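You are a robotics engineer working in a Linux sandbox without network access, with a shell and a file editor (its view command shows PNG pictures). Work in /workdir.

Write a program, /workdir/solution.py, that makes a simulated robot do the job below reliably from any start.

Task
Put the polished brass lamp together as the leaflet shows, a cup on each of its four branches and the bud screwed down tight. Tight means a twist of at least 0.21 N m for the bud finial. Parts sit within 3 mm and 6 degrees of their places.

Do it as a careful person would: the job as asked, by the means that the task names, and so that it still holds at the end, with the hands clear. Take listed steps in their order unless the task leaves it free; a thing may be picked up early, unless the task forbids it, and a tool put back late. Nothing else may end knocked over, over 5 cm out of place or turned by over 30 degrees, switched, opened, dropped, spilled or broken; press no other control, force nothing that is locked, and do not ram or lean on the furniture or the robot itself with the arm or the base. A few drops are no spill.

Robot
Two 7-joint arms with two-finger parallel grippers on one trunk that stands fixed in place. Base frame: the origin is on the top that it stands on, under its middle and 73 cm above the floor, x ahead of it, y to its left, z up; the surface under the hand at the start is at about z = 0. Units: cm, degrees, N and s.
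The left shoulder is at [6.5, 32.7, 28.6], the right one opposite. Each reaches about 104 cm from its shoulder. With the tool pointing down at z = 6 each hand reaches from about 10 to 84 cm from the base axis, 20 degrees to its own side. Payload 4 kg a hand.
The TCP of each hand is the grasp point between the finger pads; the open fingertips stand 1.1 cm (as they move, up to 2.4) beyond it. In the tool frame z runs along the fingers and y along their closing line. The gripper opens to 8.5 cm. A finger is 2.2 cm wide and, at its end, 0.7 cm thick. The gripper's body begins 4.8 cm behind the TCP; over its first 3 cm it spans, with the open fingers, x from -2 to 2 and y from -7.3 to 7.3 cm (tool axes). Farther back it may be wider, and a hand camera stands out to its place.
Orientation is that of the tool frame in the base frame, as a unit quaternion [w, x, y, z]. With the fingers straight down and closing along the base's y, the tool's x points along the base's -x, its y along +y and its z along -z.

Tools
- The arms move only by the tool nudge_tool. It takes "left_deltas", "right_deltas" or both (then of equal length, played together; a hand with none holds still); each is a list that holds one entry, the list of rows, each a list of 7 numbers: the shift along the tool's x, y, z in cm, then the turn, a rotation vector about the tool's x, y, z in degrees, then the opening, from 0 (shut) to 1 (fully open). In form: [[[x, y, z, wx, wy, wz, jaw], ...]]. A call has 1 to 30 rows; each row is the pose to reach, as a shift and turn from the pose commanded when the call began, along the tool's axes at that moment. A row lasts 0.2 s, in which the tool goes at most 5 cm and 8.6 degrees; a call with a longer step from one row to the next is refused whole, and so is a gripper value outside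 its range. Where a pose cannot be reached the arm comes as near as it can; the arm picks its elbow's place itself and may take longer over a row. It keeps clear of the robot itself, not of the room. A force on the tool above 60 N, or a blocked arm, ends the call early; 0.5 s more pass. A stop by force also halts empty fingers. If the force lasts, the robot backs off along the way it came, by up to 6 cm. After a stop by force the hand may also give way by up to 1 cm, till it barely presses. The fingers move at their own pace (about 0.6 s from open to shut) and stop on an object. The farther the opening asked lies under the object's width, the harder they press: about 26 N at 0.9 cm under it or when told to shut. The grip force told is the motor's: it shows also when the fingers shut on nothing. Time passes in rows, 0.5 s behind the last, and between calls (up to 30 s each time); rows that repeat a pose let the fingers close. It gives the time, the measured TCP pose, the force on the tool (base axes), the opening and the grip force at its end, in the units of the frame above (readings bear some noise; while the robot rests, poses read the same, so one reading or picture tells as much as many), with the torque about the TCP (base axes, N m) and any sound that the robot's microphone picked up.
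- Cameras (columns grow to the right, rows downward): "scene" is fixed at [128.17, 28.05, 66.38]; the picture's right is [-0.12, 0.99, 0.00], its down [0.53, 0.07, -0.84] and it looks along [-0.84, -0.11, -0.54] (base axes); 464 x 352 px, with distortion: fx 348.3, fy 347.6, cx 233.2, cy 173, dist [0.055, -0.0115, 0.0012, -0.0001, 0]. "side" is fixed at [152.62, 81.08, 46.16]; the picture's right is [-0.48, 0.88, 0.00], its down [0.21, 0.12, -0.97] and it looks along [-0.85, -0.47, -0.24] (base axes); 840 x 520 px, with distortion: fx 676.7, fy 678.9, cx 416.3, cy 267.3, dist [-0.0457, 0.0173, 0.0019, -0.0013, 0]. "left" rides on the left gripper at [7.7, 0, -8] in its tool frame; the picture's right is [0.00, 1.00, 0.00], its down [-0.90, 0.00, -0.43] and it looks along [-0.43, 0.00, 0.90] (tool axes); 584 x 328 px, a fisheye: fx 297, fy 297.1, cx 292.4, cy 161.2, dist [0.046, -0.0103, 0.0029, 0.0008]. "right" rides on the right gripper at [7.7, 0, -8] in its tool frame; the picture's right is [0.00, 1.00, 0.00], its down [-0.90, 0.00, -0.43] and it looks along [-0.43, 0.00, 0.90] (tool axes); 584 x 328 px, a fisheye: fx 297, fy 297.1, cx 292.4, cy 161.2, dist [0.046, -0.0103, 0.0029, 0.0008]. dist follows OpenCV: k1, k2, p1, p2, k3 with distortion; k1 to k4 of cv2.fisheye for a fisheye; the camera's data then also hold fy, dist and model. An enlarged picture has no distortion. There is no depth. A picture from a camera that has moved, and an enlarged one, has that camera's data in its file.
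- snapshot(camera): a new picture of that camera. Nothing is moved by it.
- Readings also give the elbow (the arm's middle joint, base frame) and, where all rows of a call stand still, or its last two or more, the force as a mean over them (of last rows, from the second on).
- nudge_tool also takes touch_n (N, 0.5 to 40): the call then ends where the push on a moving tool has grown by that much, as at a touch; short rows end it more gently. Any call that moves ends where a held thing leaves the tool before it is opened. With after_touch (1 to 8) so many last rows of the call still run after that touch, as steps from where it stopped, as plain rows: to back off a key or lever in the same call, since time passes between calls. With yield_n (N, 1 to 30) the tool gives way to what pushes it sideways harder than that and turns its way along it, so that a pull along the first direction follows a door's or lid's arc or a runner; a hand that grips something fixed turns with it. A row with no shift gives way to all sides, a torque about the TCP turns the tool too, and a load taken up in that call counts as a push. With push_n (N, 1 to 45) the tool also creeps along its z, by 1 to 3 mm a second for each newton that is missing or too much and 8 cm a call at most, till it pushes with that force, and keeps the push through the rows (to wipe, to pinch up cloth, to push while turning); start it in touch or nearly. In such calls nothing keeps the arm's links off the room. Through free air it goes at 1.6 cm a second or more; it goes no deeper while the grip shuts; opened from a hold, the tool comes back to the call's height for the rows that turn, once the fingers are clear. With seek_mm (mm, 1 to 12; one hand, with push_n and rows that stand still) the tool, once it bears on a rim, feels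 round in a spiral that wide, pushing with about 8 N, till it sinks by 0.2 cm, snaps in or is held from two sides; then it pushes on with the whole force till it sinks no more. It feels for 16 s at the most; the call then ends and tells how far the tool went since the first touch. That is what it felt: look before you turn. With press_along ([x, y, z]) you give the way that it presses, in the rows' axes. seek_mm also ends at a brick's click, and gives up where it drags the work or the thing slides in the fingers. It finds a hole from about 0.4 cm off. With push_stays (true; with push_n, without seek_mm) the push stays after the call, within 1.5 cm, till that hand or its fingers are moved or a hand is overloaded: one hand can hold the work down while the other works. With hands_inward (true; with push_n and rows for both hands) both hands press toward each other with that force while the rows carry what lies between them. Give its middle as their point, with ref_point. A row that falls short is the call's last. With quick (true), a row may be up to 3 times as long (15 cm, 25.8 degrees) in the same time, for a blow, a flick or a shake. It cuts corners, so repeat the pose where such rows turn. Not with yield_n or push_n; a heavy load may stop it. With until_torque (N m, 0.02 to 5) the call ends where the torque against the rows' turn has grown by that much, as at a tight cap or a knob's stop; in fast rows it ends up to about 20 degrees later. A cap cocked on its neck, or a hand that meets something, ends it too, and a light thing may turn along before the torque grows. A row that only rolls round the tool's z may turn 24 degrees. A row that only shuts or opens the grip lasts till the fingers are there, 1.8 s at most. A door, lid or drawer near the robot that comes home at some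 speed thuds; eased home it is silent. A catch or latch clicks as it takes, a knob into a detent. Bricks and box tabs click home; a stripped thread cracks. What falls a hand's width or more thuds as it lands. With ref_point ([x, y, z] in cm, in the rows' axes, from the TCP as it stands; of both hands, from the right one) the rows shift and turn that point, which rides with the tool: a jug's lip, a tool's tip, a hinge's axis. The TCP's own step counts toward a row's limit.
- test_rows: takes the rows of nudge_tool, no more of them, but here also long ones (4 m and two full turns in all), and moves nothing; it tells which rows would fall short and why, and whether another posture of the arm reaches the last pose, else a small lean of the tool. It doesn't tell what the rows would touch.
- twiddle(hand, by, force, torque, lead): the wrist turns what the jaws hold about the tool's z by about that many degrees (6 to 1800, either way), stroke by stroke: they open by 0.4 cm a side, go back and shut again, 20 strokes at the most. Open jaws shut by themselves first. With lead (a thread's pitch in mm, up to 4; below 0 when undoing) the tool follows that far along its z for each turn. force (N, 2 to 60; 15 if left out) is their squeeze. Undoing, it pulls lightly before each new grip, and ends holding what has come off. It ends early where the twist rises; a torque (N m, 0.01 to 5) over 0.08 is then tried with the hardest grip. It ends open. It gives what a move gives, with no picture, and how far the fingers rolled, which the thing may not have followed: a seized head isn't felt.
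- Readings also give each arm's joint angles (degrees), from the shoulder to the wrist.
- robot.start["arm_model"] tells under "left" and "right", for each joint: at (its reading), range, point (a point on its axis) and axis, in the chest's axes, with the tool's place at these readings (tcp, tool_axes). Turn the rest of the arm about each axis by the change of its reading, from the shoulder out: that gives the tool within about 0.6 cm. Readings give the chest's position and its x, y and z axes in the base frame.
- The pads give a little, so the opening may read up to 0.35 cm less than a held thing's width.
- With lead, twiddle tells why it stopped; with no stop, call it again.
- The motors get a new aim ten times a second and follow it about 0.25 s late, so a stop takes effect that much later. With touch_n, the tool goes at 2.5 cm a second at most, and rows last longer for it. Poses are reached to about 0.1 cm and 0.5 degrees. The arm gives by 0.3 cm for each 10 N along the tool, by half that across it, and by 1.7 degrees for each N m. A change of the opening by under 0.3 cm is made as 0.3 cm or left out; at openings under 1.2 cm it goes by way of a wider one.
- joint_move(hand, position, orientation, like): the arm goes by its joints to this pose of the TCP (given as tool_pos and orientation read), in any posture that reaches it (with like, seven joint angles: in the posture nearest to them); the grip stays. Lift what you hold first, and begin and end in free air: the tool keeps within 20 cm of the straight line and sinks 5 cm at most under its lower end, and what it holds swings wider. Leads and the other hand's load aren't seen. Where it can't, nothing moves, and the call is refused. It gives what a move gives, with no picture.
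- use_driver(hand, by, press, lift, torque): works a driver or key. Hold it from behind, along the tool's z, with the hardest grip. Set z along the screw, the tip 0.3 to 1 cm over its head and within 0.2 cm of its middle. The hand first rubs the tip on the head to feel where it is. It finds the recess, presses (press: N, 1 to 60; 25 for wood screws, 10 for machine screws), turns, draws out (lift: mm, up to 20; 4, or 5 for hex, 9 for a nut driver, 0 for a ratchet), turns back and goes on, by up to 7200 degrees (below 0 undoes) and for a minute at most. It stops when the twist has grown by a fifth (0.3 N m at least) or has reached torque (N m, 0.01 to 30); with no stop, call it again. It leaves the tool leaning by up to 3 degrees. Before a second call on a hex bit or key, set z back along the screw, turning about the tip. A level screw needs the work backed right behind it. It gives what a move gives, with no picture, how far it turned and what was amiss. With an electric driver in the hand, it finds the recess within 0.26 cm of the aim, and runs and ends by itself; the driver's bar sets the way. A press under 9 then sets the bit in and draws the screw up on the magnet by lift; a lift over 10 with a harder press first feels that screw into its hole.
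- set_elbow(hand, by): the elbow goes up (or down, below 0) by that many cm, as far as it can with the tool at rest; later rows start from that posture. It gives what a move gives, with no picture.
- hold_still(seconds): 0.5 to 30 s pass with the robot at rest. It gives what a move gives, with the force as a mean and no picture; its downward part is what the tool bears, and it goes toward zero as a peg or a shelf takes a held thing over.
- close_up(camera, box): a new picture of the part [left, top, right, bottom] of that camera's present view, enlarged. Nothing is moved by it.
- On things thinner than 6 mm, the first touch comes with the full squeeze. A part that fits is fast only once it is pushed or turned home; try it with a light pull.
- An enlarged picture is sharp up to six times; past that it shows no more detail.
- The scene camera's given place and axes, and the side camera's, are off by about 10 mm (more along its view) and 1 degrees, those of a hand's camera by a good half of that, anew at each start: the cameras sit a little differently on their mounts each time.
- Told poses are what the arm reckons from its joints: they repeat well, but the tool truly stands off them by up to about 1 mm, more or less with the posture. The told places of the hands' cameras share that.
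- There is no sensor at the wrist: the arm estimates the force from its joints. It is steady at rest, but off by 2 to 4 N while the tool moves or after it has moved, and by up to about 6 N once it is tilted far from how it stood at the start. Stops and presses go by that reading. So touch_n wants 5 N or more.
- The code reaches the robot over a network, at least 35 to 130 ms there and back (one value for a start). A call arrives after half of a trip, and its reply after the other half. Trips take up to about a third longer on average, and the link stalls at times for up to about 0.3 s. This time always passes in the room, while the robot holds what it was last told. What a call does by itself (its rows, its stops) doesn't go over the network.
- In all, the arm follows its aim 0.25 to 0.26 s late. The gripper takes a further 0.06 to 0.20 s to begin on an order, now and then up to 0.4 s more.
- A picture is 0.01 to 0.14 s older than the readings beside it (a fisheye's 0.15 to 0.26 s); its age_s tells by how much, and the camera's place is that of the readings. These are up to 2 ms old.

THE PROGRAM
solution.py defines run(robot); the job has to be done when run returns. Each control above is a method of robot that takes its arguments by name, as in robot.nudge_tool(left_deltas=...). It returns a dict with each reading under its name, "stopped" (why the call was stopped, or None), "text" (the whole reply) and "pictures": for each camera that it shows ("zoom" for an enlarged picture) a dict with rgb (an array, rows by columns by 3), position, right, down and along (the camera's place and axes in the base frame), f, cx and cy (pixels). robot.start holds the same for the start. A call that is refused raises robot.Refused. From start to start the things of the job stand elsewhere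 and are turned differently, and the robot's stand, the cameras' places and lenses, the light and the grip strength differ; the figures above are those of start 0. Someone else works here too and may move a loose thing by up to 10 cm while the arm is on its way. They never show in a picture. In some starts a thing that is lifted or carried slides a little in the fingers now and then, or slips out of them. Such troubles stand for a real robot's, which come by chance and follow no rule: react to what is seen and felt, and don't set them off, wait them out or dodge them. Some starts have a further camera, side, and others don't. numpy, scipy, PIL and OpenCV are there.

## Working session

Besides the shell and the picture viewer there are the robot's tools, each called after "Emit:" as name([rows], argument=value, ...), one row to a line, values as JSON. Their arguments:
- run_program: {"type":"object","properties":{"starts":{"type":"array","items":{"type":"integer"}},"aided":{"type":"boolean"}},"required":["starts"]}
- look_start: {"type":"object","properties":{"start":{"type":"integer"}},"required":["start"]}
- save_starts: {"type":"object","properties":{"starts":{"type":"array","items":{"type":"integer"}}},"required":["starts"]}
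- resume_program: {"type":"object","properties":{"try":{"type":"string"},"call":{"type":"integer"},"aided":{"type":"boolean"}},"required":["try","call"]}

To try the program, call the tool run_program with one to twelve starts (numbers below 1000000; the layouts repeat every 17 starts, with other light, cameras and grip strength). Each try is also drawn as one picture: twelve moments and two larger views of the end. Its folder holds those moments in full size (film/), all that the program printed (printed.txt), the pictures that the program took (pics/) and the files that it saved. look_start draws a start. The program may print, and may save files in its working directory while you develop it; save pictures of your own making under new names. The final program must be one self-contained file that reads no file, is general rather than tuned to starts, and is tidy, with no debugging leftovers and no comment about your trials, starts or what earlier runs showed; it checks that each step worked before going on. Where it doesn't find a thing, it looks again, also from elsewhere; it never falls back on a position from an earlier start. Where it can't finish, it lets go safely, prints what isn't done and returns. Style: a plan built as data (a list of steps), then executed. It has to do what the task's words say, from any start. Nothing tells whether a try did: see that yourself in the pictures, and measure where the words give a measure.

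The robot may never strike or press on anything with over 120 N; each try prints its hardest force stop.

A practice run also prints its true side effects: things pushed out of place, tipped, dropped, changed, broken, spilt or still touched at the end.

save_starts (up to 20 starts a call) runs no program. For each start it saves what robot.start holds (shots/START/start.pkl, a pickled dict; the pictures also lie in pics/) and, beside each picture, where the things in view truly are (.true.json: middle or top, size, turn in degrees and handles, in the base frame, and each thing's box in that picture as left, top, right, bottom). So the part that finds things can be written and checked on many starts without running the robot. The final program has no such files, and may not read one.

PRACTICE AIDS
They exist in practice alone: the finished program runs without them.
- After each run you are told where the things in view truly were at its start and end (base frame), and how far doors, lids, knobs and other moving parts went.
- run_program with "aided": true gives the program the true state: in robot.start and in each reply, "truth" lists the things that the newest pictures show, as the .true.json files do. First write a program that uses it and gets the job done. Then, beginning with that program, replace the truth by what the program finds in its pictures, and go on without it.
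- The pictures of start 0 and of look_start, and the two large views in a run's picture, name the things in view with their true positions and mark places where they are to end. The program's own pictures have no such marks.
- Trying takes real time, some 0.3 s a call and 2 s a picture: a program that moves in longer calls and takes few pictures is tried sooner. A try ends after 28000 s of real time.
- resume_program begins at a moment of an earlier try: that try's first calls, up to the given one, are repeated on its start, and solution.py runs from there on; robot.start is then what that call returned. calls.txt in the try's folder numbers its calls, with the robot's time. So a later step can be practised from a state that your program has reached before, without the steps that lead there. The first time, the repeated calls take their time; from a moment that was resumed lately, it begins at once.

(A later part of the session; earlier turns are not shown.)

```bash
cd /workdir && sed -n 1,150p runs/025_start2/trace.txt | cut -c1-190 | awk 'NR<=24 || (NR>24 && NR<110)'
```

```text
STEP foot
   #1 1s/1 nudge l [0.0, 0.0, -5.88, 0.0, 0.0, 0.0, 1.0]  -> [44.82, 50.68, 36.03] F [0.8, -1.0, -1.2] w 8.51 
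   #2 2s/3 nudge r [0.0, 0.0, -8.27, 0.0, 0.0, 0.0, 1.0]  -> [37.62, -0.43, 36.01] F [0.8, -0.7, 1.2] w 8.51 
   #3 8s/7 joint r q [-44, -4, 6, 83, 0, 102, 49] dq 6  -> [23.94, -54.04, 46.02] F [1.4, 1.0, 2.1] w 8.51 
   #4 15s/14 joint l q [12, -5, 1, 95, 9, 60, -13] dq 1  -> [49.68, 28.39, 44.19] F [0.5, -0.2, -0.5] w 8.51 
   #10 18s/20 joint l q [4, -26, 0, 101, 1, 88, -4] dq 0  -> [26.96, 32.01, 45.11] F [1.9, -0.5, -0.3] w 8.51 
   #16 23s/27 joint l q [45, -5, 0, 80, -5, 109, -46] dq 0  -> [21.47, 13.96, 47.89] F [1.1, 0.1, -0.4] w 8.51 
   #22 30s/36 joint l q [-47, -4, 3, 83, 0, 102, 50] dq 3  -> [24.01, 54.02, 45.99] F [1.5, -1.5, -0.7] w 8.51 
   #23 33s/40 joint r q [10, -5, -2, 95, 9, 59, -13] dq 2  -> [49.73, -28.31, 44.18] F [-1.8, -0.7, 0.9] w 8.51 
   #29 37s/47 joint r q [4, -26, 0, 101, 1, 88, -4] dq 0  -> [27.04, -32.04, 45.02] F [-0.5, 0.4, 2.0] w 8.51 
   #35 41s/54 joint r q [43, -5, -2, 80, -5, 110, -46] dq 2  -> [21.55, -13.99, 47.88] F [1.8, 0.4, 2.0] w 8.51 
   #41 49s/68 joint r q [38, 7, -2, 113, -34, 33, 11] dq 2  -> [35.75, 5.33, 29.45] F [0.2, -0.3, 0.8] w 8.51 
   #44 54s/74 joint r q [51, 2, -9, 118, -10, 24, 61] dq 9  -> [27.21, 8.44, 29.46] F [0.6, -1.5, 0.7] w 8.51 
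   #47 59s/79 joint r q [30, 41, -3, 60, -33, 86, 58] dq 3  -> [43.1, 11.22, 29.47] F [3.0, -1.4, 0.5] w 8.51 
   #50 65s/87 joint r q [18, 42, -28, 63, -16, 89, 153] dq 0  -> [39.22, 6.63, 29.54] F [2.9, 0.3, -0.4] w 8.51 
   #53 70s/93 joint r q [-15, 18, -13, 73, -8, 95, 102] dq 1  -> [46.84, -30.95, 37.97] F [1.5, -1.1, 0.8] w 8.51 
   #54 73s/95 joint r q [-48, -4, 1, 82, 0, 102, 50] dq 1  -> [23.93, -54.01, 46.05] F [1.2, -0.6, 1.9] w 8.51 
   #55 76s/98 joint l q [-16, 10, -4, 109, -35, 75, 73] dq 4  -> [38.76, 22.95, 29.47] F [0.8, -0.9, 2.1] w 8.51 
   #58 82s/104 joint l q [61, 30, -2, 80, 18, 102, 162] dq 2  -> [29.87, 6.27, 29.55] F [0.5, 0.5, -1.3] w 8.51 
   #61 87s/109 joint l q [58, -15, 65, 126, -25, 65, 151] dq 0  -> [29.81, 23.12, 29.5] F [-0.6, -2.6, 0.9] w 8.51 
   #64 101s/120 joint l q [62, 30, 0, 78, 25, 97, -91] dq 0  -> [35.63, 5.26, 29.57] F [1.2, 1.0, -0.8] w 8.51 
      calibrated 12 12 12 [-0.09 -0.1   0.89  0.5  -0.45 -0.38  0.5  -0.49  1.14 -0.2  -0.14 -0.01 34.76 15.23]
found [('hub', [47.6, 27.0, 1.9], 0, np.True_), ('stout stem', [45.3, 39.6, 2.8], 0, np.True_), ('cup', [58.1, 15.2, 1.7], 62, np.False_), ('branch', [11.2, -3.2, 1.1], 89, np.False_), ('bra
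STEP stout stem
CHECKPOINT 66
   #67 125s/222 joint l q [42, 48, 2, 56, 28, 86, -73] dq 2  -> [58.64, 6.87, 22.05] F [0.4, 0.9, -1.8] w 8.51 
   #70 131s/229 joint l q [12, 46, 0, 69, -8, 79, -5] dq 1  -> [55.49, 17.99, 15.24] F [0.3, -1.1, 1.1] w 8.51 
   #71 135s/233 joint l q [-17, 43, 0, 81, -46, 72, 64] dq 0  -> [60.99, 27.74, 19.56] F [-0.1, -3.4, 1.6] w 8.51 
   #74 140s/239 joint l q [36, 37, -3, 94, -34, 79, 82] dq 3  -> [24.1, -3.94, 19.5] F [0.3, -1.1, 2.5] w 8.51 
   #77 146s/245 joint l q [-1, 22, -54, 118, -16, 56, 150] dq 1  -> [16.24, 3.67, 22.05] F [-0.4, -2.0, 2.2] w 8.51 
   #80 150s/251 joint l q [8, 43, -3, 76, -34, 84, 149] dq 3  -> [48.96, 7.59, 21.16] F [-0.4, -2.8, 2.4] w 8.51 
   #83 158s/259 joint l q [36, 44, -3, 68, -2, 85, 35] dq 1  -> [43.73, 2.13, 17.02] F [-0.1, 0.4, -0.2] w 8.51 
   #84 164s/265 joint l q [65, 46, 1, 62, 29, 86, -78] dq 1  -> [42.47, -9.79, 21.99] F [0.3, 1.5, -1.7] w 8.51 
   #87 168s/270 joint l q [29, 52, 1, 49, 28, 93, -77] dq 1  -> [63.05, 18.78, 22.05] F [0.7, -0.4, -0.1] w 8.51 
   #90 174s/276 joint l q [-2, 44, 0, 72, -11, 78, -6] dq 1  -> [56.48, 28.4, 15.5] F [0.0, -2.5, 2.3] w 8.51 
   #91 178s/280 joint l q [-31, 37, 0, 94, -50, 64, 65] dq 0  -> [58.13, 39.31, 19.51] F [-0.8, -1.8, -0.1] w 8.51 
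   #94 185s/289 joint l q [41, 45, -4, 74, -37, 85, 128] dq 4  -> [27.04, -13.23, 20.82] F [1.8, -1.7, 3.3] w 8.51 
   #97 189s/294 joint l q [53, 12, -5, 121, -45, 36, 129] dq 5  -> [16.34, -8.62, 22.09] F [0.0, -2.4, 2.6] w 8.51 
   #100 194s/301 joint l q [0, 23, 1, 104, -35, 31, 100] dq 1  -> [61.22, 24.42, 22.07] F [-0.1, -1.7, 0.5] w 8.51 
   #103 199s/306 joint l q [-23, 45, 0, 76, -50, 65, 53] dq 0  -> [68.1, 36.29, 19.5] F [-0.2, -2.8, 1.5] w 8.51 
   #106 202s/312 joint l q [-19, 34, 1, 86, -37, 65, 65] dq 1  -> [60.06, 34.63, 22.12] F [1.3, -0.8, 0.8] w 8.51 
   #109 207s/318 joint l q [12, 39, 1, 81, 3, 70, 0] dq 0  -> [53.74, 25.23, 14.91] F [1.4, -0.2, 1.3] w 8.51 
   #110 211s/323 joint l q [42, 45, 0, 76, 43, 76, -64] dq 0  -> [58.14, 13.46, 19.35] F [1.0, 1.1, -1.5] w 8.51 
   #113 216s/330 joint l q [30, 43, 0, 67, 34, 66, -50] dq 0  -> [67.36, 15.5, 21.99] F [0.6, -0.3, -0.6] w 8.51 
   #116 220s/336 joint l q [4, 53, -1, 53, -3, 79, -1] dq 1  -> [67.15, 25.73, 14.63] F [0.9, -0.7, 0.3] w 8.51 
   #117 224s/339 joint l q [-21, 62, 1, 39, -43, 91, 51] dq 1  -> [72.56, 36.01, 19.52] F [-1.3, -2.2, 1.6] w 8.51 
   #120 228s/345 joint l q [-17, 44, 1, 65, -32, 82, 73] dq 1  -> [62.75, 33.96, 22.19] F [0.6, -1.9, 1.6] w 8.51 
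   #123 233s/351 joint l q [13, 45, 1, 71, 5, 79, 5] dq 1  -> [55.95, 25.14, 15.29] F [0.6, 0.2, -0.1] w 8.51 
   #124 237s/354 joint l q [42, 45, 0, 76, 43, 76, -64] dq 0  -> [58.1, 13.4, 19.37] F [0.3, 1.2, -1.0] w 8.51 
   #127 242s/362 joint l q [30, 43, 1, 67, 34, 66, -50] dq 1  -> [67.29, 15.44, 22.03] F [1.0, -1.3, -2.1] w 8.51 
   #130 246s/367 joint l q [5, 53, 0, 53, -4, 78, 0] dq 0  -> [67.17, 25.66, 14.71] F [0.4, -1.7, 0.7] w 8.51 
   #131 250s/370 joint l q [-21, 63, 1, 39, -43, 91, 51] dq 1  -> [72.56, 36.08, 19.5] F [0.8, -3.1, 2.3] w 8.51 
   #134 254s/376 joint l q [-17, 44, 0, 65, -32, 82, 73] dq 0  -> [62.8, 33.98, 22.15] F [0.5, -1.9, 2.4] w 8.51 
   #137 259s/382 joint l q [12, 45, 0, 71, 6, 79, 4] dq 0  -> [55.97, 25.12, 15.22] F [0.9, -0.3, -0.3] w 8.51 
   #138 263s/385 joint l q [42, 45, 0, 76, 43, 76, -64] dq 0  -> [58.16, 13.4, 19.33] F [0.3, 0.5, -1.1] w 8.51 
   #141 267s/391 joint l q [30, 43, 0, 67, 34, 66, -50] dq 0  -> [67.35, 15.43, 22.1] F [0.8, -0.1, -1.0] w 8.51 
   #144 272s/396 joint l q [4, 53, -1, 53, -4, 78, 0] dq 1  -> [67.2, 25.7, 14.72] F [0.0, -1.4, -0.4] w 8.51 
   #145 275s/399 joint l q [-21, 63, 0, 38, -42, 91, 51] dq 0  -> [72.58, 36.09, 19.57] F [0.1, -2.5, 1.1] w 8.51 
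   #148 279s/404 joint l q [-18, 44, 0, 66, -32, 81, 73] dq 0  -> [62.78, 33.96, 22.16] F [2.2, -1.5, 1.7] w 8.51 
   #151 284s/409 joint l q [12, 45, 0, 70, 5, 79, 5] dq 1  -> [56.03, 25.12, 15.14] F [0.7, 0.8, 0.7] w 8.51 
   #152 289s/412 joint l q [42, 45, 0, 76, 43, 76, -64] dq 0  -> [58.16, 13.38, 19.38] F [0.5, 1.7, -1.4] w 8.51 
   take right (45.25 39.64 0.80) z[-0.00 -0.00 1.00] x[1.00 0.00 0.00] lean 60 w 4.25 cost 2.7 tool [ 0.61  0.61 -0.5 ]
   #155 300s/425 joint l q [-47, -4, 2, 83, 0, 102, 50] dq 3  -> [24.0, 54.05, 45.98] F [2.3, -1.3, -1.7] w 8.51 
   #156 302s/427 nudge r [0.0, 0.0, 0.0, 0.0, 0.0, 0.0, 0.68]  -> [24.0, -53.99, 46.03] F [1.0, -0.8, 1.8] w 5.79 
   #157 306s/430 joint r q [11, 16, -1, 86, -20, 33, 35] dq 2  -> [67.85, -14.06, 41.54] F [-0.8, -1.1, 0.0] w 5.84 
   #158 310s/434 joint r q [72, 36, 0, 90, -43, -36, 22] dq 0  -> [41.12, 37.94, 39.95] F [-0.2, -2.2, -0.7] w 5.84 
   #159 312s/435 joint r q [72, 58, 0, 93, -43, -36, 22] dq 1  -> [40.08, 34.49, 7.58] F [-1.6, -2.3, -0.5] w 5.79 
      locate stout stem [0.04 0.01 0.01 0.02 0.17 0.  ] support 0.63 brass 0.92 [45.3  39.65  0.81] v 40
   #162 314s/438 nudge r [0.02, 0.03, 4.53, 0.0, -0.0, -0.0, 0.68]  -> [42.87, 37.23, 5.37] F [-1.2, -1.5, 1.6] w 5.84 
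      locate stout stem [ 0.02  0.02 -0.02  0.01  0.09 -0.  ] support 0.63 brass 0.92 [45.32 39.67  0.78] v 41
   #165 316s/440 nudge r [0.02, -0.0, 1.03, -0.0, 0.0, 0.0, 0.68]  -> [43.54, 37.81, 4.82] F [-0.4, -1.4, 1.1] w 5.84 
   #166 318s/442 nudge r [0.0, -0.0, 2.5, 0.0, 0.0, 0.0, 0.68] {'touch_n': 8} -> [45.05, 39.35, 3.57] F [-1.2, -1.7, 0.0] w 5.79 
   #167 320s/445 nudge r [0.0, 0.0, 0.0, 0.0, 0.0, 0.0, 0.0]  -> [45.01, 39.37, 3.59] F [-0.3, -1.2, -0.9] w 4.29 
   #168 322s/449 nudge r [6.06, 0.0, -3.5, 0.0, 0.0, 0.0, 0.0]  -> [45.02, 39.39, 10.62] F [-1.1, -1.9, -3.9] w 4.29 
      measure stout stem [ 0.09  0.05 -0.05  0.29  0.08  0.5 ] support 0.71 [45.33 39.66  7.89] v 42
CHECKPOINT 170
   #171 328s/457 joint r q [13, 28, 5, 81, -27, 40, 42] dq 2  -> [70.35, -14.2, 31.26] F [-0.6, -1.4, -3.2] w 4.29 
   #172 332s/462 joint r q [-47, -4, 2, 83, 0, 102, 49] dq 3  -> [23.99, -53.99, 46.02] F [1.1, -0.1, -2.3] w 4.29 
   #173 335s/466 joint l q [-14, 45, -1, 64, -33, 70, 53] dq 1  -> [70.08, 31.65, 22.13] F [-0.5, -0.5, 0.3] w 8.51 
   #176 339s/473 joint l q [12, 52, -1, 55, 4, 77, 2] dq 0  -> [65.97, 22.18, 14.52] F [0.4, 0.1, 0.2] w 8.51 
   #177 342s/477 joint l q [39, 59, 2, 46, 41, 85, -50] dq 2  -> [68.16, 10.5, 19.32] F [1.2, 1.3, -2.2] w 8.51 
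   #180 347s/484 joint l q [29, 52, 2, 50, 27, 93, -77] dq 2  -> [63.08, 18.74, 22.06] F [1.8, 0.4, -1.0] w 8.51 
   #183 352s/492 joint l q [-1, 44, 0, 72, -11, 78, -6] dq 1  -> [56.51, 28.39, 15.47] F [0.5, -0.5, 0.9] w 8.51 
   #184 356s/498 joint l q [-31, 37, 0, 93, -50, 64, 65] dq 1  -> [58.14, 39.21, 19.54] F [-0.6, -2.7, 1.8] w 8.51 
   #187 362s/507 joint l q [-13, 34, -1, 84, -36, 50, 41] dq 1  -> [67.33, 31.29, 22.14] F [0.6, -1.0, 0.5] w 8.51 
   #190 366s/513 joint l q [13, 47, 0, 65, 2, 68, -4] dq 1  -> [64.75, 20.66, 14.86] F [1.4, 0.4, -0.6] w 8.51 
   #191 369s/516 joint l q [39, 59, 2, 46, 41, 85, -50] dq 2  -> [68.21, 10.43, 19.38] F [0.6, 1.0, -2.0] w 8.51 
   #194 373s/525 joint l q [29, 52, 2, 49, 27, 93, -77] dq 2  -> [63.08, 18.78, 22.1] F [1.3, 0.0, -1.1] w 8.51 
   #197 379s/533 joint l q [-1, 44, 1, 72, -11, 78, -6] dq 1  -> [56.53, 28.45, 15.42] F [0.7, -1.5, 0.3] w 8.51 
   #198 383s/538 joint l q [-31, 37, 0, 94, -50, 64, 65] dq 0  -> [58.12, 39.24, 19.5] F [0.7, -1.8, 1.8] w 8.51 
   #201 388s/552 joint l q [-12, 34, 0, 84, -37, 50, 41] dq 0  -> [67.27, 31.38, 22.13] F [0.3, -0.7, -1.1] w 8.51 
   #204 392s/559 joint l q [13, 46, 1, 66, 2, 68, -4] dq 1  -> [64.65, 20.74, 14.84] F [1.0, -0.9, -0.4] w 8.51 
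   #205 395s/563 joint l q [39, 59, 2, 46, 41, 85, -50] dq 2  -> [68.22, 10.44, 19.4] F [0.6, 0.8, -1.2] w 8.51 
   #208 400s/571 joint l q [29, 52, 2, 50, 27, 93, -77] dq 2  -> [63.0, 18.72, 22.03] F [1.5, 0.5, -1.2] w 8.51 
   #211 405s/578 joint l q [-1, 44, 0, 72, -11, 78, -6] dq 1  -> [56.48, 28.37, 15.39] F [1.0, -0.6, 0.9] w 8.51 
   #212 410s/584 joint l q [-32, 37, -1, 94, -50, 63, 65] dq 1  -> [58.14, 39.24, 19.46] F [-0.2, -2.7, 0.9] w 8.51 
   #215 415s/593 joint l q [-13, 34, -1, 84, -37, 50, 41] dq 1  -> [67.23, 31.35, 22.13] F [0.6, -0.9, 0.8] w 8.51 
   #218 419s/599 joint l q [13, 47, 0, 65, 2, 68, -4] dq 0  -> [64.64, 20.76, 14.79] F [0.0, 0.9, 0.0] w 8.51 
   #219 422s/603 joint l q [38, 59, 2, 46, 41, 85, -50] dq 2  -> [68.19, 10.48, 19.28] F [1.5, 1.2, -2.0] w 8.51 
   #222 426s/612 joint l q [29, 52, 1, 50, 28, 93, -77] dq 1  -> [63.05, 18.77, 22.09] F [0.4, -0.3, -2.4] w 8.51 
   #225 432s/620 joint l q [-1, 44, 1, 72, -11, 78, -6] dq 0  -> [56.49, 28.42, 15.53] F [1.3, -2.5, 1.0] w 8.51 
   #226 436s/626 joint l q [-31, 37, 0, 93, -50, 64, 65] dq 1  -> [58.12, 39.28, 19.54] F [0.3, -2.9, 1.1] w 8.51 
   #229 441s/634 joint l q [-13, 34, -1, 84, -37, 50, 41] dq 1  -> [67.23, 31.33, 22.13] F [0.3, -1.2, 0.1] w 8.51 
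   #232 445s/640 joint l q [13, 47, 0, 65, 2, 68, -4] dq 0  -> [64.66, 20.73, 14.77] F [-0.4, 0.1, 0.4] w 8.51 
   #233 448s/644 joint l q [39, 59, 2, 46, 41, 85, -50] dq 2  -> [68.18, 10.51, 19.32] F [1.3, 1.0, -2.1] w 8.51 
   #236 452s/652 joint l q [29, 52, 2, 50, 27, 92, -77] dq 2  -> [63.02, 18.79, 22.04] F [3.2, -1.1, -0.2] w 8.51 
   #239 458s/660 joint l q [-2, 44, 0, 72, -11, 78, -6] dq 1  -> [56.35, 28.41, 15.47] F [0.9, -0.8, 0.3] w 8.51 
   #240 462s/665 joint l q [-31, 37, -1, 93, -49, 64, 65] dq 1  -> [58.13, 39.2, 19.54] F [0.4, -4.5, 0.3] w 8.51 
   #243 467s/674 joint l q [-13, 34, -1, 84, -37, 50, 41] dq 1  -> [67.25, 31.34, 22.15] F [0.1, -0.8, -0.2] w 8.51 
```

```bash
cd /workdir && cat src/i_survey.py src/h_find.py
```

```text
# --------------------------------------------------------------------------------------------------- survey

# Where the left camera stands and what it looks at; the right one does the same in the mirror.
STATIONS = [((52, 28, 55), (58, 30, 0)), ((32, 32, 55), (24, 32, 0)), ((30, 14, 55), (-4, 14, 0))]
FURTHER = [((45, 0, 55), (50, -5, 0)), ((40, 55, 55), (45, 60, 0)), ((25, 58, 55), (0, 55, 0)),
           ((62, 10, 50), (30, 10, 0)), ((65, 35, 55), (80, 35, 0))]


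def look_over(hand, stations):
    """Wide views from those of the stations that the hand can reach."""
    views = []
    for station in stations:
        eye, target = np.multiply(station, (1, hand.arm.outward, 1))
        hand.other.park()
        if hand.visit([hand.looking(target, eye - target, np.linalg.norm(eye - target), X)]):
            views.append(hand.panorama())
    return views


def viewpoints(hand, target, slants, distance=31, pans=(0,), screens=()):
    """Poses of the tool, in front of the post, from which its camera has a free view of the target."""
    tools = np.array([hand.looking(target, bearing(azimuth, slant), distance, bearing(azimuth + roll, 90) + 0.1 * Z, pan)
                      for azimuth, slant, roll, pan in product(range(0, 360, 20), slants, range(90, 271, 45), pans)])
    rays = np.linspace((tools @ hand.camera)[:, :3, 3], target, int(distance / 2) + 1, axis=1)
    rays = np.concatenate([rays, np.full((*rays.shape[:2], 1), 2)], axis=-1)
    inward = (tools[:, :3, 3] - WRIST * tools[:, :3, 2] - hand.arm.shoulder) * (1, -hand.arm.outward, 0)
    return tools[(clearance(rays[:, :-5], hand.scene.things()) > 0) & (clearance(rays[:, :-3], screens) > 0)
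                 & (inward[:, 0] > 0.4 * inward[:, 1])]


def parallax(hand, tools, target, eye):
    """The angles at the target between an eye and the hand's camera at each pose of the tool."""
    return angle((tools @ hand.camera)[..., :3, 3] - target, eye - target)


def look_around(hand, target, count, slants=(25, 45)):
    """Views of a place from sides and with rolls that differ as much as the arm allows."""
    hand.other.park()
    tools, views = viewpoints(hand, target, slants), []
    likeness = np.zeros(len(tools))
    while len(views) < count and hand.visit(tools, likeness):
        views.append(hand.look(target, 30))
        likeness += 6 * ramp(parallax(hand, tools, target, hand.eye), 45, 15)
        if count > 2:
            likeness += 4 * ramp(angle(tools[:, :3, 0], hand.pose[:3, 0]), 70, 0)
    return views


def sight_pads(hand, views):
    """Where the middles of the open fingers' pads are in the camera's frame."""
    own, tool = [view for view in views if view.hand is hand], inverse(hand.camera @ hand.mount)

    def attempt(start):
        x, support = adjust(lambda x: [(view, PADS, tool @ twist(x + start), []) for view in own], ASKEW, NEAR + FINE)
        return tool @ twist(x + start), support

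    return apply(best(attempt(np.r_[0.25 * way, 0, 0, 0]) for way in (0 * Y, Y, -Y, Z, -Z))[0], PAD_MIDDLES)


def calibrate(views, foot, hands):
    """Correct the cameras' mounts and the foot's place so that they suit the views. Tells whether the views agree."""
    axis, showing = np.array([Z, 19 * Z]), [view for view in views if view.holds(view.pixels(foot.pose[:3, 3]))]
    fits = [(view, *fit([view], FOOT, foot.pose, (1.5, 1.5, 1.5, 2, 2, 0.1), WIDE + NEAR)) for view in showing]
    seen = [(view, apply(inverse(view.pose) @ pose, axis)) for view, pose, support in fits if support > 0.33]

    def misfits(x, pads):
        """The misfits of the foot's axis in each view, of the pads and of the mounts, in units of their leeway."""
        mounts = dict(zip(hands, (twist(x[:6]), twist(x[6:12]))))
        return np.concatenate([
            *((apply(inverse(view.told @ mounts[view.hand]), axis + x[12:] @ (X, Y)) - points) / (0.1, 0.1, 0.3)
              for view, points in seen),
            *((apply(inverse(hand.camera @ mounts[hand]), PAD_MIDDLES) - points) / (0.02, 0.02, 0.05)
              for hand, points in zip(hands, pads)),
            x[:12].reshape(4, 3) / (0.6, 0.6, 0.9)])

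    def solve(x, pads):
        x = least_squares(lambda x: misfits(x, pads).ravel(), x, loss="soft_l1", f_scale=2).x
        hands[0].mount, hands[1].mount, foot.pose = twist(x[:6]), twist(x[6:12]), shift(x[12:] @ (X, Y))
        return x

    x = solve(np.r_[np.zeros(12), foot.pose[:2, 3]], [])
    x = solve(x, [sight_pads(hand, views) for hand in hands])
    agreeing = np.sum(abs(misfits(x, [])[:2 * len(seen)]).reshape(-1, 6).max(1) < 5)
    log('      calibrated', agreeing, len(seen), len(showing), x.round(2))  #DEV
    foot.sure = bool(seen) and seen[-1][0] is views[-1]
    return agreeing >= max(len(showing) - 2, 8)


def inspect(hands, target, slants=(20, 35)):
    """Two views of a place, by the empty hand that gets there most easily."""
    def awkwardness(hand):
        costs = hand.postures(viewpoints(hand, target, slants), [*hand.scene.things(), hand.other.parked()])[1]
        return np.minimum(np.sort(costs)[:30], 9).mean() - (abs(hand.posture - hand.home).max() > 12)

    hand = min((hand for hand in hands if not hand.held), key=awkwardness)
    hand.prepare(OPEN)
    return look_around(hand, target, 2, slants)


def review(hands, point):
    """Look closely at the loose parts around a point and find them anew. Tells whether they were all there."""
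    scene, target, held = hands[0].scene, point * (1, 1, 0) + 2 * Z, [hand.held for hand in hands]
    near = [part for part in scene.loose if np.linalg.norm(part.middle - target) < 11 and part not in held]
    views = inspect(hands, target)
    found = find_parts(views, scene, [part.shape for part in near], scene.things(*near), target, np.full(2, 32))
    if len(found) < len(near) or len(views) < 2:
        return False
    for part in found:
        part.sure = part.sure or np.linalg.norm(part.middle - target) < 9
    scene.loose = [part for part in scene.loose if part not in near] + found
    return True


def follow_crown(views, scene):
    """Correct how the hub with its branches is turned. Tells whether they were seen."""
    hub = next(thing for thing in scene.lamp if thing.shape is HUB)
    crown, screens = merged(hub, hub.riders), scene.things(hub, *hub.riders, *scene.fixtures)
    pose, support = best(fit(views, crown, hub.pose @ turn(yaw * Z), (0.1, 0.1, 0.05, 0.3, 0.3, 6), COARSE, screens)
                         for yaw in range(-40, 48, 8))
    log('      crown', untwist(inverse(hub.pose) @ pose).round(2), 'support %.2f' % support, 'v', views[-1].n)  #DEV
    if support > SEEN:
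        hub.move(pose if hub.riders else by_sockets(views, pose, screens))
    return support > SEEN


def find_lamp(hands):
    """Find the lamp anew, from above its height."""
    scene, foot = hands[0].scene, hands[0].scene.lamp[0]
    for hand in hands:
        hand.rise(36)
    scene.floor, column, views = HIGH, merged(foot, foot.riders), []
    for stations in (STATIONS[1:] + FURTHER[:1], FURTHER[1:]):
        views += [view for hand in hands if not hand.held for view in look_over(hand, stations)]
        starts = [foot.pose, *(Overhead(views).places(FOOT, np.array([-1, -1, 0, 1]), [0]) if views else [])]
        pose, support = best(fit(seeing(views, Thing(FOOT, start)), column, start, FLAT, WIDE + NEAR[1:], scene.stand)
                             for start in starts)
        log('      lamp support %.2f' % support, _pp(pose))  #DEV
        if support > 0.8 * SEEN:
            foot.move(pose)
            scene.floor, foot.sure = LOW, True
            for hub in foot.riders[1:2]:
                foot.sure = follow_crown(inspect(hands, hub.middle, (35, 50)), scene)
            return
    raise Trouble("the lamp was not found again")


def get_bearings(hands):
    """Find the table, the foot, the leaflet and the boards, and how the cameras sit. Gives the views."""
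    scene, views = hands[0].scene, []
    for hand in hands:
        hand.mount = np.eye(4)
        hand.rise(36)
    scene.floor = HIGH
    for stations in (STATIONS, FURTHER):
        views += [view for hand in hands for view in look_over(hand, stations)]
        found, scene.table = find_fixtures(views, scene.stand)
        if len(found) == 4:
            break
    else:
        raise Trouble("the foot, the leaflet and the boards were not all found")
    foot = found[0]
    scene.lamp, scene.fixtures, scene.floor = [foot], found[1:], FOOT.height
    for thing in found:
        thing.berth = 2
    views += [view for hand in hands[::-1] for view in look_around(hand, apply(foot.pose, 11 * Z), 4)]
    if not any(calibrate(views, foot, hands) for _ in range(2)):
        raise Trouble("the views of the foot do not agree")
    for thing, berth in zip(found, (BERTH, BERTH, GRAZE, GRAZE)):
        thing.berth = berth
    for thing in scene.fixtures:
        thing.pose, _ = fit(seeing(views[:-8], thing), thing.shape, thing.pose, FLAT, WIDE[1:] + NEAR[1:2],
                            scene.things(thing))
    return views


def find_loose(hands, wanted, views=()):
    """Find the parts that are still wanted. If some are missing, look from further places and doubt the rest."""
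    scene, views, held = hands[0].scene, list(views), [hand.held for hand in hands if hand.held]
    for stations in ([] if views else STATIONS, FURTHER):
        views += [view for hand in hands if not hand.held for view in look_over(hand, stations)]
        found = find_parts(views, scene, wanted, scene.things(*scene.loose))
        scene.loose = held + found
        if len(found) == len(wanted):
            return
    scene.lamp[0].sure = False
    for thing, again in product(scene.fixtures, find_fixtures(views, scene.stand)[0]):
        if again.shape is thing.shape and np.linalg.norm(again.middle - thing.middle) > 1:
            thing.pose = again.pose


# -------------------------------------------------------------------------------------------------- finding

FLAT = (2, 2, 0.02, 0.1, 0.1, 8)     # the leeway of a thing that stands on the table
WIDE = (2.5, 1.6, 1, 0.6, 0.35)


def chart(view, layer, height, low, size, cell):
    """A layer of a view as it would lie on a level plane; columns run along x and rows along y."""
    plane = np.array([(cell, 0, low[0]), (0, cell, low[1]), (0, 0, height), (0, 0, 1)])
    lens = np.array([(view.f, 0, view.centre[0]), (0, view.f, view.centre[1]), (0, 0, 1)])
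    return cv2.warpPerspective(layer, lens @ (inverse(view.pose) @ plane)[:3], tuple(map(int, size)),
                               flags=cv2.WARP_INVERSE_MAP | cv2.INTER_LINEAR)


class Overhead:
    """The table from above: how often the views show wood, red, white or brass at each spot."""
    CELL = 0.5

    def __init__(self, views):
        size, self.votes = (WORKSPACE[1] - WORKSPACE[0])[:2] / self.CELL, 0
        for view in views:
            red, green, blue = tints(view.rgb)
            white = (abs(green) < 0.12) & (abs(blue) < 0.15) & (red > 150)
            layers = [(abs(green + 0.33) < 0.14) & (abs(blue + 0.3) < 0.14) & (red > 45),
                      (blue - green > 0.45) & (red > 50), white, (blue < -0.55) & (red > 45)]
            self.votes += chart(view, np.dstack(layers).astype(np.float32), 0.8, WORKSPACE[0], size, self.CELL)

    def places(self, shape, worth, yaws, depth=np.inf):
        """Likely poses, the best first, of a footprint whose colours have this worth, and the opposite around it."""
        values = np.float32(self.votes @ worth / (self.votes @ np.abs(worth) + 0.5))
        steps = np.arange(-60, 61) * self.CELL
        grid, found = np.dstack([*np.meshgrid(steps, steps), np.full((121, 121), 0.15)]), []
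        for yaw in yaws:
            points = apply(turn(-yaw * Z), grid)
            distance = shape.distance(points)
            inside, around = ((low < distance) & (distance <= high) & (points[..., 0] < depth)
                              for low, high in ((-np.inf, 0.05), (0.5, 3)))
            scores = cv2.filter2D(values, -1, np.float32(inside / inside.sum() - around / around.sum()),
                                  borderType=cv2.BORDER_CONSTANT)
            _, score, _, cell = cv2.minMaxLoc(scores)
            found.append((score, shift(WORKSPACE[0] + np.r_[cell, 0] * self.CELL) @ turn(yaw * Z)))
        return [pose for score, pose in sorted(found, key=lambda entry: -entry[0]) if score > 0.6]

    def table(self):
        """The outline of the table, as far as it was seen."""
        wood = cv2.morphologyEx(np.uint8(self.votes[..., 0] > 0.5), cv2.MORPH_OPEN, np.ones((9, 9), np.uint8))
        largest = max(cv2.findContours(wood, cv2.RETR_EXTERNAL, cv2.CHAIN_APPROX_SIMPLE)[0], key=cv2.contourArea)
        return Outline(cv2.convexHull(largest)[:, 0] * self.CELL + WORKSPACE[0, :2])

    def clear(self, thing):
        """Count what a thing covers as bare table."""
        y, x = np.indices(self.votes.shape[:2]) * self.CELL
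        self.votes[thing.distance(WORKSPACE[0] + np.dstack([x, y, 0 * x + 0.15])) < 1] = (1, 0, 0, 0)


def seeing(views, thing):
    return [view for view in views if view.holds(view.pixels(thing.middle), -thing.shape.radius * 5)]


def find_fixtures(views, screens):
    """The foot, the leaflet and the boards, as far as the views show them, and the table's outline."""
    plan, found = Overhead(views), []
    for shape, worth, yaws, depth in ((FOOT, (-1, -1, 0, 1), [0], np.inf), (LEAFLET, (-1, -1, 1, 0), range(0, 360, 4), 6),
                                      (PARTS_BOARD, (-1, 1, 0, 0), range(0, 180, 4), np.inf),
                                      (BRANCH_BOARD, (-1, 1, 0, 0), range(0, 360, 4), np.inf)):
        fits = [fit(seeing(views, Thing(shape, pose)), shape, pose, FLAT, WIDE, screens + found)
                for pose in plan.places(shape, np.array(worth), yaws, depth)[:4]]
        if fits:
            found.append(Thing(shape, best(fits)[0]))
            plan.clear(found[-1])
    return found, plan.table()


@lru_cache
def resting(shape):
    """The ways in which a part may rest, the steady ones first, as lists of poses that differ in their yaw alone."""
    if shape is BRANCH:
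        ways = [turn(90 * X), turn(-90 * X), turn(11.3 * Y), turn(65 * X), turn(-65 * X), turn(180 * X)]
    else:
        ways = [turn(tilt * Y) for tilt in (0, LYING[shape], 180)]
    ways = [shift(-apply(way, shape.middle) * (1, 1, 0) - apply(way, shape.skin)[:, 2].min() * Z) @ way for way in ways]
    if shape is BRANCH:
        ways.append(shift((-shape.middle[0], 0, 1.8)))      # in its holder
    return [[turn(yaw * Z) @ way for yaw in range(0, 360 if shape is BRANCH or abs(way[2, 2]) < 0.99
                                                  else 90 if shape is HUB else 1, 15)] for way in ways]


class Sighting:
    """One view as it would lie just above the table: 1 where it shows brass, -1 for bare ground, else 0."""
    CELL, HEIGHT = 0.2, 1.5

    def __init__(self, view, low, size, screens):
        red, green, blue = tints(view.rgb)
        brass = brassy(view.rgb)
        values = np.float32(brass * np.where(blue < -0.2, 1, 0.5) - (1 - brass) * ((green < -0.17) & (red > 25)))
        shape, relative = view.fingers
        for shape, relative in [(shape, relative), *((t.shape, inverse(view.pose) @ t.pose) for t in screens)]:
            for piece in shape.pieces[shape in (PARTS_BOARD, BRANCH_BOARD):]:
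                points = apply(relative, piece.skin)
                if np.any(points[:, 2] > 3):
                    hull = cv2.convexHull(np.int32(view.project(points[points[:, 2] > 3])))
                    cv2.fillConvexPoly(values, hull, 0)
                    cv2.polylines(values, [hull], True, 0, 7)
        self.view, self.eye, self.low = view, view.pose[:3, 3], low
        self.values = chart(view, values, self.HEIGHT, low, size, self.CELL)

    def cells(self, points):
        flat = points + (points - self.eye) * (points[..., 2:] - self.HEIGHT) / (self.eye[2] - points[..., 2:])
        return np.rint((flat[..., :2] - self.low) / self.CELL).astype(int)

    def stencil(self, shape, pose):
        """The cells that a part covers, and the corner at which this patch begins."""
        cells = self.cells(apply(pose, shape.skin))
        corner = cells.min(0) - 2
        patch = np.zeros((cells.max(0) - corner + 3)[::-1], np.uint8)
        patch[cells[:, 1] - corner[1], cells[:, 0] - corner[0]] = 1
        return cv2.morphologyEx(patch, cv2.MORPH_CLOSE, np.ones((2, 2), np.uint8)), corner

    def window(self, corner, size):
        return cv2.warpAffine(self.values, np.c_[np.eye(2), -corner], tuple(map(int, size)), flags=cv2.INTER_NEAREST)

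    def gains(self, shape, pose, span):
        """The brass less the bare ground that a part would cover, in square cm, for shifts of so many cells."""
        patch, corner = self.stencil(shape, pose)
        window = self.window(corner - span, np.add(patch.shape[::-1], 2 * span))
        return cv2.matchTemplate(window, np.float32(patch), cv2.TM_CCORR) * self.CELL ** 2

    def erase(self, shape, pose):
        patch, corner = self.stencil(shape, pose)
        mask = cv2.warpAffine(cv2.dilate(patch, np.ones((4, 4), np.uint8)), np.c_[np.eye(2), corner],
                              self.values.shape[::-1], flags=cv2.INTER_NEAREST)
        self.values[mask > 0] = 0


def explain(sightings, spot, shapes, screens):
    """For each kind of part that might be the brass at this spot: its score, its pose and its edges' support."""
    guesses = []
    for shape in shapes:
        span = int(shape.radius / Sighting.CELL)
        for way in resting(shape):
            tried = []
            for pose in way:
                pose = shift(spot) @ pose
                _, gain, _, cell = cv2.minMaxLoc(sum(sighting.gains(shape, pose, span) for sighting in sightings))
                tried.append((gain, shape, shift(np.r_[np.subtract(cell, span), 0] * Sighting.CELL) @ pose))
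            tried.sort(key=lambda entry: -entry[0])
            guesses += [tried[0], *[entry for entry in tried if angle(entry[2][:3, 0], tried[0][2][:3, 0]) > 50][:1]]
    guesses.sort(key=lambda entry: -entry[0])
    most, views, found = guesses[0][0], [s.view for s in sightings], {}
    for gain, shape, pose in guesses[:14]:
        if gain > max(0.6 * most, 1):
            pose, support = fit(views, shape, pose, (0.6, 0.6, 0.4, 12, 12, 12), COARSE, screens)
            pose = by_sockets(views, pose, screens) if shape is HUB else pose
            score = sum(s.gains(shape, pose, 0)[0, 0] for s in sightings) / most + 2 * support
            score -= 0.35 * (pose[2, 2] < -0.9)     # a part seldom stands on its head
            if score > found.get(shape, [0])[0]:
                found[shape] = score, pose, support
    return found


def find_parts(views, scene, wanted, screens, middle=WORKSPACE.mean(0), size=np.ptp(WORKSPACE, axis=0)):
    """Those of the wanted parts that the views show in a region, behind or beside the screens."""
    cell, found = Sighting.CELL, []
    low, size = middle[:2] - size[:2] / 2, (size[:2] / cell).astype(int)
    sightings = [Sighting(view, low, size, screens) for view in views]
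    y, x = np.indices(size[::-1]) * cell + low[::-1, None, None]
    steep = [np.hypot(x - s.eye[0], y - s.eye[1]) < 1.4 * s.eye[2] for s in sightings]
    untried = scene.table.distance(x, y) < 0
    for _ in range(2 * len(wanted) + 8):
        brass = untried * cv2.GaussianBlur(sum(near * ramp(cv2.blur(s.values, (2, 2)), 0.3, 1)
                                               for s, near in zip(sightings, steep)), (0, 0), 0.5 / cell)
        _, strength, _, (i, j) = cv2.minMaxLoc(brass)
        if strength < 0.3:
            break
        spot = np.array([x[j, i], y[j, i], 0])
        spot[2] = scene.ground(spot)[0]
        worth = [near[j, i] * abs(s.window(np.array([i, j]) - 15, (30, 30))).mean() / np.linalg.norm(s.eye - spot)
                 for s, near in zip(sightings, steep)]
        clearest = [sightings[k] for k in np.argsort(worth)[::-1][:4] if worth[k] > 0.2 * max(worth)]
        kinds = explain(clearest, spot, dict.fromkeys(wanted), screens) if clearest else {}
        kinds = {shape: entry for shape, entry in kinds.items() if entry[2] > 0.22}
        untried &= np.hypot(x - spot[0], y - spot[1]) > 1.2
        if kinds:
            found.append({shape: (score * min(strength, 1.2), pose, len(clearest) > 1 and support > 0.35)
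                          for shape, (score, pose, support) in kinds.items()})
            shape = max(kinds, key=lambda kind: kinds[kind][0])
            for sighting in sightings:
                sighting.erase(shape, kinds[shape][1])
    scores = np.array([[kinds.get(shape, [0])[0] for shape in wanted] for kinds in found]).reshape(-1, len(wanted))
    chosen = [(wanted[k], *found[n][wanted[k]]) for n, k in zip(*linear_sum_assignment(scores, maximize=True))
              if scores[n, k] > 0]
    return [Thing(shape, scene.rested(shape, pose), sure=plain and pose[2, 2] > 0.95) for shape, _, pose, plain in chosen]
```

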